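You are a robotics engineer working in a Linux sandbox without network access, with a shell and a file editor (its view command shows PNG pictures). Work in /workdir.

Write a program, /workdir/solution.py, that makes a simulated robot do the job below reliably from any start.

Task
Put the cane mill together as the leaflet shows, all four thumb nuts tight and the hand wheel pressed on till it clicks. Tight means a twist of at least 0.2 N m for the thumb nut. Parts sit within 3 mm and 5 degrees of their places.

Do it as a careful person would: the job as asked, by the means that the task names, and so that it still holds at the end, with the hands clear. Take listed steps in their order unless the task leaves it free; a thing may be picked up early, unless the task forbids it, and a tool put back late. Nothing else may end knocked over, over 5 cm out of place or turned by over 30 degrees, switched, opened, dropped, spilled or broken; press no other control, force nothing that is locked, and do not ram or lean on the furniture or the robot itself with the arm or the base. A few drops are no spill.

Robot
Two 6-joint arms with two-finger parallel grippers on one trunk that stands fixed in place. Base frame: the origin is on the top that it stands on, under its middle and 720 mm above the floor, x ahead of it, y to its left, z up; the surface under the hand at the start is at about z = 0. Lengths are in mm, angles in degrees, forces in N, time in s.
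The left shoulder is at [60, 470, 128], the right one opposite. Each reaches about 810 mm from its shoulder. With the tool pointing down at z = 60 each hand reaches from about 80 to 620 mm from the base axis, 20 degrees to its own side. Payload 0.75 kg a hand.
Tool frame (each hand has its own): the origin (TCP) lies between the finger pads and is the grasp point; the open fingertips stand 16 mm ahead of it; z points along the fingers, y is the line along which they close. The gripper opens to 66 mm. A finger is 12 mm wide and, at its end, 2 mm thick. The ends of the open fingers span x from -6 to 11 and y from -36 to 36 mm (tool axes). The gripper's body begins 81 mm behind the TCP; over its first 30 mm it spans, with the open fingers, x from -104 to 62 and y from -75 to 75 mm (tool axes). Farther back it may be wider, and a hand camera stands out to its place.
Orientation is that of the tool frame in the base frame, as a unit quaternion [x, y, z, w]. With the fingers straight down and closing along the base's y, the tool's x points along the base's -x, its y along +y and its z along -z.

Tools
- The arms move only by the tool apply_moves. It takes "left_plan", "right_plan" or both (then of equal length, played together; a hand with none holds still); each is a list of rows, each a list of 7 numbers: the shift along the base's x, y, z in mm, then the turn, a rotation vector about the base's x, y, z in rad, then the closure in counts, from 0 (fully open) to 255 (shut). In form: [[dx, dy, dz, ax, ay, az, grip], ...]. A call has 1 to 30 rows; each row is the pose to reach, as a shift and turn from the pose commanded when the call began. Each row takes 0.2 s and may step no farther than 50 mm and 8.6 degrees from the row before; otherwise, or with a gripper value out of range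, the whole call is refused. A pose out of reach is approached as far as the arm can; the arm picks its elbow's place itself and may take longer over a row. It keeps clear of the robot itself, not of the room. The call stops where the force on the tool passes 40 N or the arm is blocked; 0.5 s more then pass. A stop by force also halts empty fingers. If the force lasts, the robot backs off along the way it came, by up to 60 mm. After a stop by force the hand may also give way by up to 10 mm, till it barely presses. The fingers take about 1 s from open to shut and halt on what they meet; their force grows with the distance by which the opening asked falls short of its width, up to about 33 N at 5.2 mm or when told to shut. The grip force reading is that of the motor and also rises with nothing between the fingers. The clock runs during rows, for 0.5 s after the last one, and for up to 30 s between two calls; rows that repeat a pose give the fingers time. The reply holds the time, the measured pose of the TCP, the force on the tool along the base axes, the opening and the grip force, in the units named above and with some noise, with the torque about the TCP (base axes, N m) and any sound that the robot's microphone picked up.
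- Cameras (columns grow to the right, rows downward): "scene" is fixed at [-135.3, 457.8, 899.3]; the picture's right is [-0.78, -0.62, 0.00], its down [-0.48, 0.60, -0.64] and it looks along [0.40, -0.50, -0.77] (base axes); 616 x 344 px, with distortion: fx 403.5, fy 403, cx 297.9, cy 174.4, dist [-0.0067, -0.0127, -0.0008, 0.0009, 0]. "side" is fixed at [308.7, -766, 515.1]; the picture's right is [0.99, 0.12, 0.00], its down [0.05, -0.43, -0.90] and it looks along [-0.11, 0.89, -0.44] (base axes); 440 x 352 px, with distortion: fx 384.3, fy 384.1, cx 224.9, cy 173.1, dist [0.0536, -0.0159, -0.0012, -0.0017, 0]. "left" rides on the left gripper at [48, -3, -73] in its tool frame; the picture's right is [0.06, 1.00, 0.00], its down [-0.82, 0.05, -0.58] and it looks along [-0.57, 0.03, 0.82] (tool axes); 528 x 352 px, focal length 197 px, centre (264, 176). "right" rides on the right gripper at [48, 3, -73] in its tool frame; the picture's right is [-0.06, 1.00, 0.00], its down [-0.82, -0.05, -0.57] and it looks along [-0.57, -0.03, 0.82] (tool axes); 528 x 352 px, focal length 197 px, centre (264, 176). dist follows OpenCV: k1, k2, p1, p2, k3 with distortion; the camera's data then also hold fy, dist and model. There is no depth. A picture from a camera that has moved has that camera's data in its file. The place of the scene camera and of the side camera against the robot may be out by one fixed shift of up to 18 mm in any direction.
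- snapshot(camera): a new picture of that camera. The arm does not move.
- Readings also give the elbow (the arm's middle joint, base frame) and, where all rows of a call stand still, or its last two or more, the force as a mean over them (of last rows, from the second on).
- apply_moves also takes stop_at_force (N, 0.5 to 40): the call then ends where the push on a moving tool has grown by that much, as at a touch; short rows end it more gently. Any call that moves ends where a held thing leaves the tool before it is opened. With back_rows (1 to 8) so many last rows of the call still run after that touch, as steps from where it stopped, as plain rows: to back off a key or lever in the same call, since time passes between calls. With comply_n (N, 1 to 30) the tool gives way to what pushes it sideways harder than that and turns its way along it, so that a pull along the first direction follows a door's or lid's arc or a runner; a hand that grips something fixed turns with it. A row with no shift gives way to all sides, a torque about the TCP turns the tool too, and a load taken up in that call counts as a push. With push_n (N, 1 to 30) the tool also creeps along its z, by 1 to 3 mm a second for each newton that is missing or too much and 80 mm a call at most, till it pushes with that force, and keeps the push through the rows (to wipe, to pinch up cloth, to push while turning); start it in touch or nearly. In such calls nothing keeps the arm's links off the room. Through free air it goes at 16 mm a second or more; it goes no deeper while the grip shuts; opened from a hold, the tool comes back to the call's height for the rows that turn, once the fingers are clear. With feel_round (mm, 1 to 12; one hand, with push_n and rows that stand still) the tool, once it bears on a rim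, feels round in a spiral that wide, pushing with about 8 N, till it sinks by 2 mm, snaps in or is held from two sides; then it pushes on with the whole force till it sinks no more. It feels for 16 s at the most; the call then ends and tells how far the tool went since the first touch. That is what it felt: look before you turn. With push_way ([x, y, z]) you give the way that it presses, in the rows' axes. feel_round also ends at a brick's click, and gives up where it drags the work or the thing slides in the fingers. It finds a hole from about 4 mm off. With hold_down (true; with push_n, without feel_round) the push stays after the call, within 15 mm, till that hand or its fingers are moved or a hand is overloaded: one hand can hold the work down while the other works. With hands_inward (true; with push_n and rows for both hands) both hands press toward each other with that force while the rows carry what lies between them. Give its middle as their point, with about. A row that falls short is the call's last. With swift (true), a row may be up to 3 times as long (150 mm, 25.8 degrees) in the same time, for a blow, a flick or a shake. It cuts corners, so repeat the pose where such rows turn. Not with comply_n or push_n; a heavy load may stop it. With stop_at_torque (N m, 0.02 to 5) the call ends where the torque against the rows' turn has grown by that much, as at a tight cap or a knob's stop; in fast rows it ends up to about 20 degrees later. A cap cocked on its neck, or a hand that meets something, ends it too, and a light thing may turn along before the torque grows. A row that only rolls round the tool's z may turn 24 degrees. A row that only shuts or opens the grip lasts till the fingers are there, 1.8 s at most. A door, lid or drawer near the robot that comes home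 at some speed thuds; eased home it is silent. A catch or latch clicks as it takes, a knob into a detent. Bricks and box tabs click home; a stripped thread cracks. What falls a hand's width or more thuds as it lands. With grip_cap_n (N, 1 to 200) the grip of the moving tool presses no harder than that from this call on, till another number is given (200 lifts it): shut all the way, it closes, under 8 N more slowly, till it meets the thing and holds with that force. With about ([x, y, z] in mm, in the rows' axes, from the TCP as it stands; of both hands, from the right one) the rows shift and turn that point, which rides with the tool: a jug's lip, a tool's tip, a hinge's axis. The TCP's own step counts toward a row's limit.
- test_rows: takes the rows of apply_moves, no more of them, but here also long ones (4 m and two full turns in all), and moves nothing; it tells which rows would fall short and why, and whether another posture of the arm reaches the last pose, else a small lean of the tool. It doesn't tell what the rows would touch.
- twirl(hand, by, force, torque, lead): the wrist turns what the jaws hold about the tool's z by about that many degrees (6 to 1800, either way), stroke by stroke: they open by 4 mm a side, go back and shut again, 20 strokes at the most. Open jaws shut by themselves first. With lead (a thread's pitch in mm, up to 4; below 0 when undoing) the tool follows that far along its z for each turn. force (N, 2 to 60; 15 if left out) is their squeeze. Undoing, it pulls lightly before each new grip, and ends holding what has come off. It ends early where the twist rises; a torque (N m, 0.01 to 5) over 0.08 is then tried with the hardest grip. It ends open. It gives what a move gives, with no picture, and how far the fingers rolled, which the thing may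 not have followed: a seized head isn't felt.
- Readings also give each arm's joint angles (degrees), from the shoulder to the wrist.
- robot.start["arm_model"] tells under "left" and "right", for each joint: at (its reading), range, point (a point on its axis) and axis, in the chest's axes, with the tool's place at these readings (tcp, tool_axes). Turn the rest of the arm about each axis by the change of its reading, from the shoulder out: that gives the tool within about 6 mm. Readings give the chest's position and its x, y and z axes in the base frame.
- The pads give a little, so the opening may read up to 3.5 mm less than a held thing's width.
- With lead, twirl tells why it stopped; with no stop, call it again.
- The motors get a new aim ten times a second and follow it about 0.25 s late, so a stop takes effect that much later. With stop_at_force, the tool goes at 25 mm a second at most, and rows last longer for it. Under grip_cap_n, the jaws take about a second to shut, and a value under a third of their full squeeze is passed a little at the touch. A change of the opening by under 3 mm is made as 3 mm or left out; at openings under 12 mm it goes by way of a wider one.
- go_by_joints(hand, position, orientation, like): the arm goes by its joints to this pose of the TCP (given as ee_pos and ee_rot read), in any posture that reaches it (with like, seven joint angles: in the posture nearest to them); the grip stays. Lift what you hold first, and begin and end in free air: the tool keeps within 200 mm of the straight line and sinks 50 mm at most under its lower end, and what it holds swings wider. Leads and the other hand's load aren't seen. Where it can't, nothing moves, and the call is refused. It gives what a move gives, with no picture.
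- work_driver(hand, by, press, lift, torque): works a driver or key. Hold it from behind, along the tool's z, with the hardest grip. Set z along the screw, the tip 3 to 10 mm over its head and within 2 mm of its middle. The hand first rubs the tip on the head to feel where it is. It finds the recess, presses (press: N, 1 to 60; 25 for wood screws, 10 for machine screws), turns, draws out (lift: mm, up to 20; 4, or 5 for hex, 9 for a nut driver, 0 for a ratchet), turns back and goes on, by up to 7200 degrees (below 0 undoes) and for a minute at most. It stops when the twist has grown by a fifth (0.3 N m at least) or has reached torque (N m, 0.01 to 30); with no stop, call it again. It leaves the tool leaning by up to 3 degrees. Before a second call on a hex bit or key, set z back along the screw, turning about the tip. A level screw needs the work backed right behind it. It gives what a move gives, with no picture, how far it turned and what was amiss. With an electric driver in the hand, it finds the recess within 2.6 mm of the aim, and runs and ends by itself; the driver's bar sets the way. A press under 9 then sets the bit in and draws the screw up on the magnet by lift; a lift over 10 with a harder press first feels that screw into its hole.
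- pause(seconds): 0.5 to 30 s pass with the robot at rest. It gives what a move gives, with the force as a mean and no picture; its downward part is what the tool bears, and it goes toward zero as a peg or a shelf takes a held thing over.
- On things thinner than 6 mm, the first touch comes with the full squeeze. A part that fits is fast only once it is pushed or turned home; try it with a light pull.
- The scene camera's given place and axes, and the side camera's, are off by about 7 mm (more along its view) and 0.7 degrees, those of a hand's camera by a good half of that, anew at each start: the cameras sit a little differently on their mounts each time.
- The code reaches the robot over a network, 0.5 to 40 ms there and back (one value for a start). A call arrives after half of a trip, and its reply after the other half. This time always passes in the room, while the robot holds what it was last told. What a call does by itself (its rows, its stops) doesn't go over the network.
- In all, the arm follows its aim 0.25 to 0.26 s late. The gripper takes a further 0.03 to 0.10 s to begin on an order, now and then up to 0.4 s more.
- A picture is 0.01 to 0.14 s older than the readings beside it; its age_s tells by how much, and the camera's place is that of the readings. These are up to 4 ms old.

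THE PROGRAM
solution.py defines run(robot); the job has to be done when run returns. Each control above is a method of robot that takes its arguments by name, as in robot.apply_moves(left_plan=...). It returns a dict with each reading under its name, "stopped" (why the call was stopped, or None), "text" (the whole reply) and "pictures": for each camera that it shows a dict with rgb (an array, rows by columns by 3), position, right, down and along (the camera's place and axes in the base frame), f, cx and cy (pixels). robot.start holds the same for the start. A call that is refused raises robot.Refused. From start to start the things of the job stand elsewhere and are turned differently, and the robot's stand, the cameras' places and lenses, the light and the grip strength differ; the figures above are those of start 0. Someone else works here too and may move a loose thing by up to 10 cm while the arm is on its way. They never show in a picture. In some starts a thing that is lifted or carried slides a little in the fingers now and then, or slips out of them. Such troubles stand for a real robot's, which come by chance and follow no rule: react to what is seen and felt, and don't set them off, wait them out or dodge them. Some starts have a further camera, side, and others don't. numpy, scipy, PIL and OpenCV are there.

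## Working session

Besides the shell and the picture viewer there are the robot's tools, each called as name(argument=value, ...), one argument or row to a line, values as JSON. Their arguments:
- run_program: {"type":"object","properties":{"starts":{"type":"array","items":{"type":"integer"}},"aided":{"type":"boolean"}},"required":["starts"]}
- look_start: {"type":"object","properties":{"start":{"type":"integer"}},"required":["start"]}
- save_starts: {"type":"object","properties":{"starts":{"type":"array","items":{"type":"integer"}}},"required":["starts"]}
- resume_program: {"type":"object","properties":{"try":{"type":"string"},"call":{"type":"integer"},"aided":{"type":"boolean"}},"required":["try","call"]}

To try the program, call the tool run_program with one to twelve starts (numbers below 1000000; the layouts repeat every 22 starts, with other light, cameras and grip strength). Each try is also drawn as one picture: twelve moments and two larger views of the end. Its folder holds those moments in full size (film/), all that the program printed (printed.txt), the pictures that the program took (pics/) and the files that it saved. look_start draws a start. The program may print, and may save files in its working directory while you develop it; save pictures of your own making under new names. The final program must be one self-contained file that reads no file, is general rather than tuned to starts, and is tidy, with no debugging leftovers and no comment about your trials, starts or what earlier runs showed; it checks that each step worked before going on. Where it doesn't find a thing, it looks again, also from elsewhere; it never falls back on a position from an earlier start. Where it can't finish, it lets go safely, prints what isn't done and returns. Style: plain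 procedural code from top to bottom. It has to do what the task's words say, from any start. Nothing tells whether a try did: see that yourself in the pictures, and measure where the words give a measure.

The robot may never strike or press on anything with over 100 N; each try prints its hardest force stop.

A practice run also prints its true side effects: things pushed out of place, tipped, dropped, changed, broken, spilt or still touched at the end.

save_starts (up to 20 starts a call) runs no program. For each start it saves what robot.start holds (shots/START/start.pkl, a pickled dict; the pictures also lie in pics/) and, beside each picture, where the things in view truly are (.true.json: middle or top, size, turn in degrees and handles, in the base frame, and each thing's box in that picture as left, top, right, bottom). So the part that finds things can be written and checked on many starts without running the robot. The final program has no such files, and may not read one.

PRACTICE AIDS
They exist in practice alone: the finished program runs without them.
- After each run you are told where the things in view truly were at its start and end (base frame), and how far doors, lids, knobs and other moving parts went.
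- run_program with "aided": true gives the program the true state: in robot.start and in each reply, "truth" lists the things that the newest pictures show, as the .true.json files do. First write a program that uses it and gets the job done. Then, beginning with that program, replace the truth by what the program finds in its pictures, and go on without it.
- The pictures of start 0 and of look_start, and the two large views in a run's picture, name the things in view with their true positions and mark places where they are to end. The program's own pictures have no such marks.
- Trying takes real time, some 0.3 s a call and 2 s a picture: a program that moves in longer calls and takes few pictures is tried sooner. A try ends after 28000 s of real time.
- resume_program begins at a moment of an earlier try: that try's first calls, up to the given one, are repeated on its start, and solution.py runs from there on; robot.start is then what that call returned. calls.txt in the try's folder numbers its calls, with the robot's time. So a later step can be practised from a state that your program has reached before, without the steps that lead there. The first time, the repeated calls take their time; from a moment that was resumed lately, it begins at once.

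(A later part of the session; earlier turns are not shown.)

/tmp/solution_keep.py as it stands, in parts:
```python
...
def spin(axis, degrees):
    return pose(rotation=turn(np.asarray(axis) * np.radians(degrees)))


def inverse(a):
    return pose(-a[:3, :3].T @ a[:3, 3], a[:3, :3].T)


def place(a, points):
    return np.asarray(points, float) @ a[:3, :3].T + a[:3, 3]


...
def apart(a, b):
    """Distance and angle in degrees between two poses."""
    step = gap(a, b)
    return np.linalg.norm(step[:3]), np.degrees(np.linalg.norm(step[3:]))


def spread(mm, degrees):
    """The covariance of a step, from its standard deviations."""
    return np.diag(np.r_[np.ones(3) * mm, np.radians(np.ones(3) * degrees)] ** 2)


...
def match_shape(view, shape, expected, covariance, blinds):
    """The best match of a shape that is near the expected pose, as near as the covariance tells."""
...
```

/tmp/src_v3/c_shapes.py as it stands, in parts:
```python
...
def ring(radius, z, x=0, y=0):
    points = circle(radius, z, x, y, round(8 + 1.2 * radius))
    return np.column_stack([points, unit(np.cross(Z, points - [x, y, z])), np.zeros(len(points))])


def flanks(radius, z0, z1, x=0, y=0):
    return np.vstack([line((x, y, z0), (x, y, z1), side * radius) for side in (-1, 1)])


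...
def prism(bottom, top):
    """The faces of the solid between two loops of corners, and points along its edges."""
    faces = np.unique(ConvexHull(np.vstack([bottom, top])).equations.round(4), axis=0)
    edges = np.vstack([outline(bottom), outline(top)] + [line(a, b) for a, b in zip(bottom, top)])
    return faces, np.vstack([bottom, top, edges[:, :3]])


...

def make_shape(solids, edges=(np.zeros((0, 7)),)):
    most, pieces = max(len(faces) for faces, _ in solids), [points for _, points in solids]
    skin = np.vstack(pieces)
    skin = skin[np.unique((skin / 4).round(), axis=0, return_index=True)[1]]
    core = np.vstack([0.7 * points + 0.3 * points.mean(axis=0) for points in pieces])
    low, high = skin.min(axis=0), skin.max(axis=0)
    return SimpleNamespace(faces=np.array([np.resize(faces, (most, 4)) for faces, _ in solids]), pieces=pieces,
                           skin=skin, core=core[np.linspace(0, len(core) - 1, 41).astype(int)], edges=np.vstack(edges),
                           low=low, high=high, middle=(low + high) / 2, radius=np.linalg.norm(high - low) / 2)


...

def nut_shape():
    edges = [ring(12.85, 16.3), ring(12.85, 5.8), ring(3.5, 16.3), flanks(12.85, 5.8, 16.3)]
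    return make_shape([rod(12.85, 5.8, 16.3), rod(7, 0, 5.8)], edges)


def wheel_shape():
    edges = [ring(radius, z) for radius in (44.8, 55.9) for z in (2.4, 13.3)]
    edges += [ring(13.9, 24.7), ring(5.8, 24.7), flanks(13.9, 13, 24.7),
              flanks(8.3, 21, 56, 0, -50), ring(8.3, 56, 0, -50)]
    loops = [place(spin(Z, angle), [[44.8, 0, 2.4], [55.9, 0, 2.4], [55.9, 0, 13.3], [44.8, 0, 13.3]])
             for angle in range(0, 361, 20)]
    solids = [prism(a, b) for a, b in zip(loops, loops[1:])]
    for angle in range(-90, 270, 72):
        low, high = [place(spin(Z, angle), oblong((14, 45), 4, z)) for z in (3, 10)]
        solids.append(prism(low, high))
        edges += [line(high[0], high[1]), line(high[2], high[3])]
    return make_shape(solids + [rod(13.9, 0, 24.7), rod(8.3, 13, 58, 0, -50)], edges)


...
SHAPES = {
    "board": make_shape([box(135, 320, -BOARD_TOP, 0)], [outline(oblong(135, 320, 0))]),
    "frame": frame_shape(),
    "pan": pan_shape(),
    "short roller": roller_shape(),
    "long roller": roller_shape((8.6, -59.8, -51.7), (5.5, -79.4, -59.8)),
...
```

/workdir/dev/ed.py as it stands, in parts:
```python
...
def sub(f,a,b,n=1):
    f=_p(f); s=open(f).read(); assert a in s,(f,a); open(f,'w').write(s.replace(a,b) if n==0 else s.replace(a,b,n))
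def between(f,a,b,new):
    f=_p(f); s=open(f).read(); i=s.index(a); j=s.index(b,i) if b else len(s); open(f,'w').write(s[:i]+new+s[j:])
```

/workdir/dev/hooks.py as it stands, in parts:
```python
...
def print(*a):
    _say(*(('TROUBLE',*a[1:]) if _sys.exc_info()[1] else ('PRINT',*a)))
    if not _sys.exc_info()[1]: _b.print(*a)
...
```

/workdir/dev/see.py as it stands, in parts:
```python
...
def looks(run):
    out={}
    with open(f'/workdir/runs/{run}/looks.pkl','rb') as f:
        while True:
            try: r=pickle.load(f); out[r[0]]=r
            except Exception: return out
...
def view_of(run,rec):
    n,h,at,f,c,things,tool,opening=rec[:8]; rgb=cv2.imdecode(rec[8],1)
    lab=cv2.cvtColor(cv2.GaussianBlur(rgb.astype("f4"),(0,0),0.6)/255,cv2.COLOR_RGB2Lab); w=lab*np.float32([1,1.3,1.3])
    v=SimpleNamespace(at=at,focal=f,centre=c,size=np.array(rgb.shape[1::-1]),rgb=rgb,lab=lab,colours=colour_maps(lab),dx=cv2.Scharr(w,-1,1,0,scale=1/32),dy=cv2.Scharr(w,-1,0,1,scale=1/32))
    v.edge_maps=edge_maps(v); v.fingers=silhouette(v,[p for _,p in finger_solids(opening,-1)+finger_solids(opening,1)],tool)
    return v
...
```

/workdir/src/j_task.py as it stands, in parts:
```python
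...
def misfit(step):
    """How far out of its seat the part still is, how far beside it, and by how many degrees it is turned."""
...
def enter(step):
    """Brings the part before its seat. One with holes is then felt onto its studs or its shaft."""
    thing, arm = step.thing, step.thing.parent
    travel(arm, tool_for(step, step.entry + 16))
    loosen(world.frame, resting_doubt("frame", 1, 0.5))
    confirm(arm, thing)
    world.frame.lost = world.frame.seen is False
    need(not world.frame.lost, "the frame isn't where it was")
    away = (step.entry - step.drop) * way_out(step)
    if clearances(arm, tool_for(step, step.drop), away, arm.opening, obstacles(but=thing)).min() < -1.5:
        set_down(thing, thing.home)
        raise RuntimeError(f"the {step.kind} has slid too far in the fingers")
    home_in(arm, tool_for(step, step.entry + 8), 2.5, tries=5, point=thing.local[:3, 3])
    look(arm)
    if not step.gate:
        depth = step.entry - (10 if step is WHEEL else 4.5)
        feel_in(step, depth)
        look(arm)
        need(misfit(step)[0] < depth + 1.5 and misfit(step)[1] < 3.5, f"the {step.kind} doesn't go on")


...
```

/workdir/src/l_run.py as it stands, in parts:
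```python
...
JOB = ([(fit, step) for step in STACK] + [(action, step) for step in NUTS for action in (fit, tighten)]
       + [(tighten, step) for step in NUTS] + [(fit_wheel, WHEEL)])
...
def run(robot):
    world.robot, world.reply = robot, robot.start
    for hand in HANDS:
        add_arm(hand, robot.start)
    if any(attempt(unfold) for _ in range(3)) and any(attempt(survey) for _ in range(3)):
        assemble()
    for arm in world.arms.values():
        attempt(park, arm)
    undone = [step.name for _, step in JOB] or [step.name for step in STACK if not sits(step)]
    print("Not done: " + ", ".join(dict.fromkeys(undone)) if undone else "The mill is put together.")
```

```bash
cd /workdir/dev; python3 - <<'EOF'
from ed import *
sub('c_shapes.py','''def make_shape(''','''def tube(inner, outer, z0, z1, every):
    """The solids of a tube, each so many degrees of it."""
    loops = [place(spin(Z, angle), [[inner, 0, z0], [outer, 0, z0], [outer, 0, z1], [inner, 0, z1]])
             for angle in range(0, 361, every)]
    return [prism(a, b) for a, b in zip(loops, loops[1:])]


def make_shape(''')
between('c_shapes.py','    loops = [place(spin(Z, angle), [[44.8','    for angle in range(-90, 270','''    solids = tube(44.8, 55.9, 2.4, 13.3, 20)
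''')
between('c_shapes.py','def nut_shape','def wheel_shape','''def nut_shape():
    edges = [ring(12.85, 16.3), ring(12.85, 5.8), flanks(12.85, 5.8, 16.3), ring(4.3, 16.3), ring(4.3, 0), ring(7, 0)]
    return make_shape(tube(4.3, 12.85, 5.8, 16.3, 36) + tube(4.3, 7, 0, 5.8, 60), edges)


''')
sub('j_task.py','misfit(step)[1] < 3.5, f"the {step.kind} doesn\'t go on"','misfit(step)[1] < 5.5, f"the {step.kind} doesn\'t go on"')
between('l_run.py','    undone = ',None,'''    undone = dict.fromkeys(step.name for _, step in JOB)
    print("Not done: " + ", ".join(undone) if undone else "The mill is put together.")
''')
EOF
cat > t23.py <<'EOF'
# nut model against logged looks: quality old/new, fitted radii
from see import *
import collections
def mk(r,rb,rc):
    e=[ring(12.85,16.3),ring(12.85,5.8),flanks(12.85,5.8,16.3),ring(r,16.3)]+([ring(rb,0)] if rb else [])+([ring(rc,0)] if rc else [])
    s=SHAPES['nut']; return SimpleNamespace(**{**vars(s),'edges':np.vstack(e)})
M={'3.5':mk(3.5,0,0),'4.0':mk(4,0,0),'4.3':mk(4.3,0,0),'4.6':mk(4.6,0,0),'4.3b':mk(4.3,4.3,0),'4.3bc':mk(4.3,4.3,7)}
out=collections.defaultdict(list)
for run in ('042_start26','042_start28','042_start41'):
    for n,r in looks(run).items():
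        for k,T,s in r[5]:
            held=k=='nut' and np.linalg.norm((inverse(r[6])@T)[:3,3])<30 and r[7]<27
            if held or (k=='nut' and s and T[2,3]<20 and apart(r[2],T)[0]<170):
                v=view_of(run,r); res=[match_shape(v,m,T,spread(1.2,8 if held else .3),[]) for m in M.values()]
                if res[0].count: out[held].append([m.quality for m in res])
                if held and run[-2:]=='26' and 615<n<700: print(n,[f'{m.quality:.2f}/{np.degrees(np.arctan2(*(inverse(r[6])@m.at)[[0,2],2]*-1)):.0f}' for m in res])
for k,v in out.items(): print(k,len(v),dict(zip(M,np.mean(v,0).round(3).tolist())))
EOF
python3 t23.py
```

```text
619 ['0.64/-18', '0.81/-16', '0.82/-16', '0.78/-16', '0.82/-17', '0.82/-17']
622 ['0.70/-35', '0.75/-29', '0.77/-31', '0.75/-27', '0.78/-24', '0.79/-29']
625 ['0.68/-35', '0.74/-31', '0.75/-31', '0.68/-32', '0.79/-25', '0.77/-25']
648 ['0.69/-35', '0.74/-31', '0.75/-28', '0.65/-31', '0.75/-27', '0.76/-28']
651 ['0.66/-35', '0.74/-32', '0.75/-31', '0.65/-32', '0.74/-34', '0.74/-28']
654 ['0.65/-34', '0.76/-32', '0.79/-31', '0.73/-32', '0.80/-29', '0.80/-27']
672 ['0.69/-34', '0.80/-30', '0.76/-30', '0.63/-34', '0.80/-26', '0.79/-26']
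678 ['0.67/-35', '0.75/-32', '0.76/-31', '0.70/-33', '0.78/-27', '0.78/-28']
680 ['0.66/-35', '0.76/-32', '0.77/-32', '0.71/-32', '0.79/-25', '0.79/-25']
699 ['0.71/-32', '0.81/-30', '0.75/-31', '0.63/-34', '0.75/-26', '0.78/-26']
False 47 {'3.5': 0.767, '4.0': 0.79, '4.3': 0.772, '4.6': 0.715, '4.3b': 0.767, '4.3bc': 0.766}
True 66 {'3.5': 0.715, '4.0': 0.791, '4.3': 0.78, '4.6': 0.696, '4.3b': 0.776, '4.3bc': 0.774}
```

```bash
cd /workdir; wc -l src/*.py; cat src/a_geo.py src/b_kin.py src/c_shapes.py
```

```text
   73 src/a_geo.py
   41 src/b_kin.py
  206 src/c_shapes.py
  170 src/d_belief.py
  159 src/e_vision.py
  190 src/f_look.py
  214 src/g_move.py
  157 src/h_plan.py
   95 src/i_find.py
  236 src/j_task.py
  148 src/k_nuts.py
   80 src/l_run.py
 1769 total
"""Puts the hand cane mill together.

The hand cameras' pictures are matched with edge models of the parts. One Kalman filter turns the
matches into the places of the parts and the errors of the two arms. Grips and paths are chosen
against solid models, and each step is looked at before the next one begins.
Lengths are in mm; a pose is a 4 x 4 matrix; a step is a shift and a rotation vector.
"""
import functools
import itertools
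from types import SimpleNamespace

import cv2
import numpy as np
from scipy.spatial import ConvexHull
from scipy.spatial.transform import Rotation

# ---------------------------------------------------------------- poses

X, Y, Z = np.eye(3)


def turn(vector):
    return Rotation.from_rotvec(vector).as_matrix()


def pose(point=(0, 0, 0), rotation=np.eye(3)):
    out = np.eye(4)
    out[:3, :3], out[:3, 3] = rotation, point
    return out


def shift(x, y, z):
    return pose((x, y, z))


def spin(axis, degrees):
    return pose(rotation=turn(np.asarray(axis) * np.radians(degrees)))


def inverse(a):
    return pose(-a[:3, :3].T @ a[:3, 3], a[:3, :3].T)


def place(a, points):
    return np.asarray(points, float) @ a[:3, :3].T + a[:3, 3]


def unit(v):
    return v / np.maximum(np.linalg.norm(v, axis=-1, keepdims=True), 1e-9)


def nudge(a, step):
    """The pose a, shifted by step[:3] and turned about its own origin by step[3:]."""
    return pose(a[:3, 3] + step[:3], turn(step[3:]) @ a[:3, :3])


def gap(a, b):
    """The step that nudges pose a onto pose b."""
    return np.r_[b[:3, 3] - a[:3, 3], Rotation.from_matrix(b[:3, :3] @ a[:3, :3].T).as_rotvec()]


def apart(a, b):
    """Distance and angle in degrees between two poses."""
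    step = gap(a, b)
    return np.linalg.norm(step[:3]), np.degrees(np.linalg.norm(step[3:]))


def spread(mm, degrees):
    """The covariance of a step, from its standard deviations."""
    return np.diag(np.r_[np.ones(3) * mm, np.radians(np.ones(3) * degrees)] ** 2)


DOWN = spin(Y, 180)
# ---------------------------------------------------------------- the arms' geometry

HANDS = ("left", "right")
SIDE = {"left": 1, "right": -1}
SHOULDER = {"left": np.array([60.0, 470.0, 128.0]), "right": np.array([60.0, -470.0, 128.0])}
UPPER_ARM, FOREARM, HAND = np.array([59.55, 0.0, 300.0]), 300.0, 199.8
JOINT_AXES = (Z, Y, Y, Z, Y, Z)
JOINT_LIMITS = np.radians([76.9, 104, 178, 174, 125, 174])
JOINT_LINKS = (0 * Z, 0 * Z, UPPER_ARM, FOREARM * Z, 0 * Z, 0 * Z)


def chain(hand, joints):
    """The tool's pose, and the place and axis of each joint, for six joint angles in rad."""
    at, points, axes = pose(SHOULDER[hand]), [], []
    for link, axis, rotation in zip(JOINT_LINKS, JOINT_AXES, turn(np.array(JOINT_AXES) * joints[:, None])):
        at = at @ pose(link, rotation)
        points.append(at[:3, 3])
        axes.append(at[:3, :3] @ axis)
    return at @ shift(0, 0, HAND), np.array(points), np.array(axes)


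def joints_for(hand, tools):
    """Joint angles for one tool pose or an array of them, with the elbow up and the wrist bent forward."""
    wrist = tools[..., :3, 3] - HAND * tools[..., :3, 2] - SHOULDER[hand]
    upper, far = np.linalg.norm(UPPER_ARM), np.linalg.norm(wrist, axis=-1)
    bend = np.arccos(np.clip((far ** 2 - upper ** 2 - FOREARM ** 2) / (2 * upper * FOREARM), -1, 1))
    waist = np.arctan2(wrist[..., 1], wrist[..., 0])
    lean = np.arccos(wrist[..., 2] / far) - np.arctan2(FOREARM * np.sin(bend), upper + FOREARM * np.cos(bend))
    forearm = turn(np.outer(waist, Z)) @ turn(np.outer(lean + bend, Y))
    rest = forearm.reshape(tools[..., :3, :3].shape).swapaxes(-1, -2) @ tools[..., :3, :3]
    skew = np.arctan2(UPPER_ARM[0], UPPER_ARM[2])
    return np.stack([waist, lean - skew, bend + skew, np.arctan2(rest[..., 1, 2], rest[..., 0, 2]),
                     np.arccos(np.clip(rest[..., 2, 2], -1, 1)), np.arctan2(rest[..., 2, 1], -rest[..., 2, 0])], axis=-1)


def strain(hand, joints):
    """A cost that grows as the joints near their limits, and is infinite beyond them."""
    waist, _, elbow, roll, pitch, spindle = np.moveaxis(np.degrees(joints), -1, 0)
    margins = np.stack([(76.4 + SIDE[hand] * waist) / 7, (elbow - 33) / 20, (165 - elbow) / 15, (155 - abs(roll)) / 20,
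                        (pitch - 15) / 20, (122 - pitch) / 8, (168 - abs(spindle)) / 25])
    return np.where(margins.min(axis=0) < 0, np.inf, 2 * (np.maximum(1 - margins, 0) ** 2).sum(axis=0))
# ---------------------------------------------------------------- shapes
# An edge point is a place, a tangent and a radius: with a radius, it is the flank of a rod
# about that place. A solid is convex. Round things have their axis along z.

def line(a, b, radius=0.0):
    a, b = np.array(a, float), np.array(b, float)
    count = max(2, round(np.linalg.norm(b - a) / 4))
    points = a + (b - a) * (np.arange(count)[:, None] + 0.5) / count
    return np.column_stack([points, np.tile(unit(b - a), (count, 1)), np.full(count, radius)])


def outline(corners):
    return np.vstack([line(a, b) for a, b in zip(corners, np.roll(corners, 1, axis=0))])


def circle(radius, z, x=0, y=0, count=12):
    angle = 2 * np.pi * np.arange(count) / count
    return np.column_stack([x + radius * np.cos(angle), y + radius * np.sin(angle), np.full(count, z)])


def oblong(xs, ys, z):
    (x0, x1), (y0, y1) = [v if isinstance(v, tuple) else (-v, v) for v in (xs, ys)]
    return np.array([[x0, y0, z], [x1, y0, z], [x1, y1, z], [x0, y1, z]], float)


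def ring(radius, z, x=0, y=0):
    points = circle(radius, z, x, y, round(8 + 1.2 * radius))
    return np.column_stack([points, unit(np.cross(Z, points - [x, y, z])), np.zeros(len(points))])


def flanks(radius, z0, z1, x=0, y=0):
    return np.vstack([line((x, y, z0), (x, y, z1), side * radius) for side in (-1, 1)])


def uprights(xs, ys, z0, z1):
    return np.vstack([line(a, b) for a, b in zip(oblong(xs, ys, z0), oblong(xs, ys, z1))])


def notched(x, ys, z, notch=6.6):
    return np.vstack([outline(oblong(xs, ys, z)) for xs in ((-x, -notch), (notch, x))])


def prism(bottom, top):
    """The faces of the solid between two loops of corners, and points along its edges."""
    faces = np.unique(ConvexHull(np.vstack([bottom, top])).equations.round(4), axis=0)
    edges = np.vstack([outline(bottom), outline(top)] + [line(a, b) for a, b in zip(bottom, top)])
    return faces, np.vstack([bottom, top, edges[:, :3]])


def box(xs, ys, z0, z1):
    return prism(oblong(xs, ys, z0), oblong(xs, ys, z1))


def rod(radius, z0, z1, x=0, y=0):
    return prism(circle(radius, z0, x, y), circle(radius, z1, x, y))


def tube(inner, outer, z0, z1, every):
    """The solids of a tube, each so many degrees of it."""
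    loops = [place(spin(Z, angle), [[inner, 0, z0], [outer, 0, z0], [outer, 0, z1], [inner, 0, z1]])
             for angle in range(0, 361, every)]
    return [prism(a, b) for a, b in zip(loops, loops[1:])]


def make_shape(solids, edges=(np.zeros((0, 7)),)):
    most, pieces = max(len(faces) for faces, _ in solids), [points for _, points in solids]
    skin = np.vstack(pieces)
    skin = skin[np.unique((skin / 4).round(), axis=0, return_index=True)[1]]
    core = np.vstack([0.7 * points + 0.3 * points.mean(axis=0) for points in pieces])
    low, high = skin.min(axis=0), skin.max(axis=0)
    return SimpleNamespace(faces=np.array([np.resize(faces, (most, 4)) for faces, _ in solids]), pieces=pieces,
                           skin=skin, core=core[np.linspace(0, len(core) - 1, 41).astype(int)], edges=np.vstack(edges),
                           low=low, high=high, middle=(low + high) / 2, radius=np.linalg.norm(high - low) / 2)


BOARD_TOP = 12.0
STUDS = [(x, y) for x in (27, -27) for y in (40, -40)]
BASE_TOP, CHEEK_TOP, STUD_TOP = 19.5, 75.0, 162.0


def frame_shape():
    solids = [box(75, 95, 0, BASE_TOP)]
    edges = [outline(oblong(74.8, 94.8, BASE_TOP)), outline(oblong(73.3, 93.6, 1.1))]
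    for ys in ((32.2, 47.6), (-47.6, -32.2)):
        solids.append(box(40, ys, BASE_TOP, CHEEK_TOP))
        edges += [notched(39.8, ys, CHEEK_TOP), uprights(39.8, ys, BASE_TOP, CHEEK_TOP),
                  outline(oblong(39.8, ys, BASE_TOP))]
    for x, y in STUDS:
        solids.append(rod(3.9, CHEEK_TOP, STUD_TOP, x, y))
        edges += [flanks(3.85, CHEEK_TOP, STUD_TOP - 1, x, y), ring(3.1, STUD_TOP, x, y)]
    return make_shape(solids, edges)


def bar_shape(x, y, height, top_edges):
    holes = [ring(4.35, z, side * 27) for side in (-1, 1) for z in (0, height)]
    return make_shape([box(x, y, 0, height)], [top_edges, notched(x, y, 0), uprights(x, y, 0, height)] + holes)


def pan_shape():
    edges = []
    for x, y, z in ((58.2, 29.5, 22.5), (56.0, 29.2, 0.0)):
        edges += [line((6 - x, side * y, z), (x - 6, side * y, z)) for side in (-1, 1)]
        edges += [line((side * x, 6 - y, z), (side * x, y - 6, z)) for side in (-1, 1)]
    walls = [box(xs, 29.5, 0, 23) for xs in ((-58, -56.5), (56.5, 58))]
    walls += [box(58, ys, 0, 23) for ys in ((-29.5, -28), (28, 29.5))]
    return make_shape(walls + [box(58, 29.5, 0, 1.5)], edges)


def roller_shape(*ends):
    pieces = [(18.9, -27.6, 27.6), (5.85, 27.6, 51.2), (5.85, -51.7, -27.6), *ends]
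    edges = [flanks(*piece) for piece in pieces] + [ring(21.5, 51.2), ring(21.5, 62.4)]
    edges += [ring(radius, z) for radius, *heights in (pieces[0], *ends) for z in heights]
    edges.append(ring(5.85, -51.7))
    return make_shape([rod(*piece) for piece in pieces + [(21, 51.2, 62.4)]], edges)


def cover_shape():
    edges = [outline(oblong(40.3, 49.6, 3.2)), ring(8.35, 3.2), ring(8.35, 21.3), flanks(8.35, 3.2, 21.3)]
    edges += [ring(4.7, 3.2, x, y) for x, y in STUDS]
    return make_shape([box(40.3, 49.6, 0, 3.2), rod(8.35, 3.2, 21.3)], edges)


def nut_shape():
    edges = [ring(12.85, 16.3), ring(12.85, 5.8), flanks(12.85, 5.8, 16.3), ring(4.3, 16.3), ring(4.3, 0), ring(7, 0)]
    return make_shape(tube(4.3, 12.85, 5.8, 16.3, 36) + tube(4.3, 7, 0, 5.8, 60), edges)


def wheel_shape():
    edges = [ring(radius, z) for radius in (44.8, 55.9) for z in (2.4, 13.3)]
    edges += [ring(13.9, 24.7), ring(5.8, 24.7), flanks(13.9, 13, 24.7),
              flanks(8.3, 21, 56, 0, -50), ring(8.3, 56, 0, -50)]
    solids = tube(44.8, 55.9, 2.4, 13.3, 20)
    for angle in range(-90, 270, 72):
        low, high = [place(spin(Z, angle), oblong((14, 45), 4, z)) for z in (3, 10)]
        solids.append(prism(low, high))
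        edges += [line(high[0], high[1]), line(high[2], high[3])]
    return make_shape(solids + [rod(13.9, 0, 24.7), rod(8.3, 13, 58, 0, -50)], edges)


def finger_solids(opening, side):
    tip, knee, root = [oblong(xs, (side * (opening / 2 + inner), side * (opening / 2 + outer)), z)
                       for xs, inner, outer, z in (((-1.6, 8.2), 0, 2.2, 16), ((-24, 23), 5, 27, -45),
                                                   ((-24, 23), 7, 40, -74))]
    return [prism(tip, knee), prism(knee, root)]


@functools.cache
def gripper_shape(opening):
    """The gripper in its tool's axes: rail, camera, bracket, motors and fingers."""
    plate = [np.array([[x, side * y, z] for side in (1, -1) for x, y in ((23.5, 76), (-22, 76), (-44, 15))[::side]])
             for z in (-110, -89)]
    solids = [box((-22, 21), 76, -89, -74), prism(*plate), box((40, 62), 13, -95, -74), box((-112, -60), 23, -136, -95),
              box((-60, -35), 15, -136, -110), box(29, 29, -136, -123), box((-37, 14), 19, -136, -110),
              box(38, 38, -220, -136)]
    return make_shape(solids + finger_solids(opening, -1) + finger_solids(opening, 1))


def finger_outline(opening):
    """The rail, and the edges of the fingers as their own camera sees them."""
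    corners = np.array([[-21.5, 5.5, -39.7], [-1.6, 0.05, 15.8], [8.1, 0.05, 15.8],
                        [8.1, 2.0, 15.8], [15.4, 17.1, -19.7]]) + Y * opening / 2
    edges = [line(*corners[i:i + 2] * [1, side, 1]) for side in (-1, 1) for i in (0, 1, 3)]
    return make_shape([box(22, 53, -108, -81)], edges)


SHAPES = {
    "board": make_shape([box(135, 320, -BOARD_TOP, 0)], [outline(oblong(135, 320, 0))]),
    "frame": frame_shape(),
    "pan": pan_shape(),
    "short roller": roller_shape(),
    "long roller": roller_shape((8.6, -59.8, -51.7), (5.5, -79.4, -59.8)),
    "block": bar_shape(40, 8.05, 42.3, notched(40, 8.05, 42.3)),
    "saddle": bar_shape(39.7, 7.8, 24, outline(oblong(39.7, 7.8, 24))),
    "cover": cover_shape(),
    "nut": nut_shape(),
    "wheel": wheel_shape(),
}
COLOURS = {"frame": "green", "pan": "steel", "short roller": "steel", "long roller": "steel", "block": "nylon",
           "saddle": "brass", "cover": "green", "nut": "brass", "wheel": "red"}


def heights_over(shape, points):
    """How far each point lies outside each face of each solid."""
    return np.moveaxis(shape.faces[..., :3] @ points.T, -1, 0) + shape.faces[..., 3]


def shadowed(shape, at, eye, points, grown=-0.45):
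    """Which of the points the shape, grown by that much, hides from the eye."""
    eye, points = place(inverse(at), eye), place(inverse(at), points)
    near = np.linalg.norm(np.cross(unit(points - eye), shape.middle - eye), axis=1) < shape.radius
    first, last = heights_over(shape, eye[None]) - grown, heights_over(shape, points[near]) - grown
    crossing = first / (first - last + 1e-12)
    enters = np.where(last < first, crossing, 0).max(axis=2)
    leaves = np.where(last >= first, crossing, 1).min(axis=2)
    near[near] = (np.maximum(enters, 0) < np.minimum(leaves, 1)).any(axis=1)
    return near


def room_between(a, b, enough=30.0):
    """The free distance between two (shape, pose) pairs, up to enough; below 0 they overlap."""
    for (shape, at), (other, other_at) in ((a, b), (b, a)):
        points = place(inverse(at) @ other_at, other.skin)
        points = points[((points > shape.low - enough) & (points < shape.high + enough)).all(axis=1)]
        if len(points):
            enough = min(enough, max(heights_over(shape, points).max(axis=2).min(), -2.0))
    return enough
```

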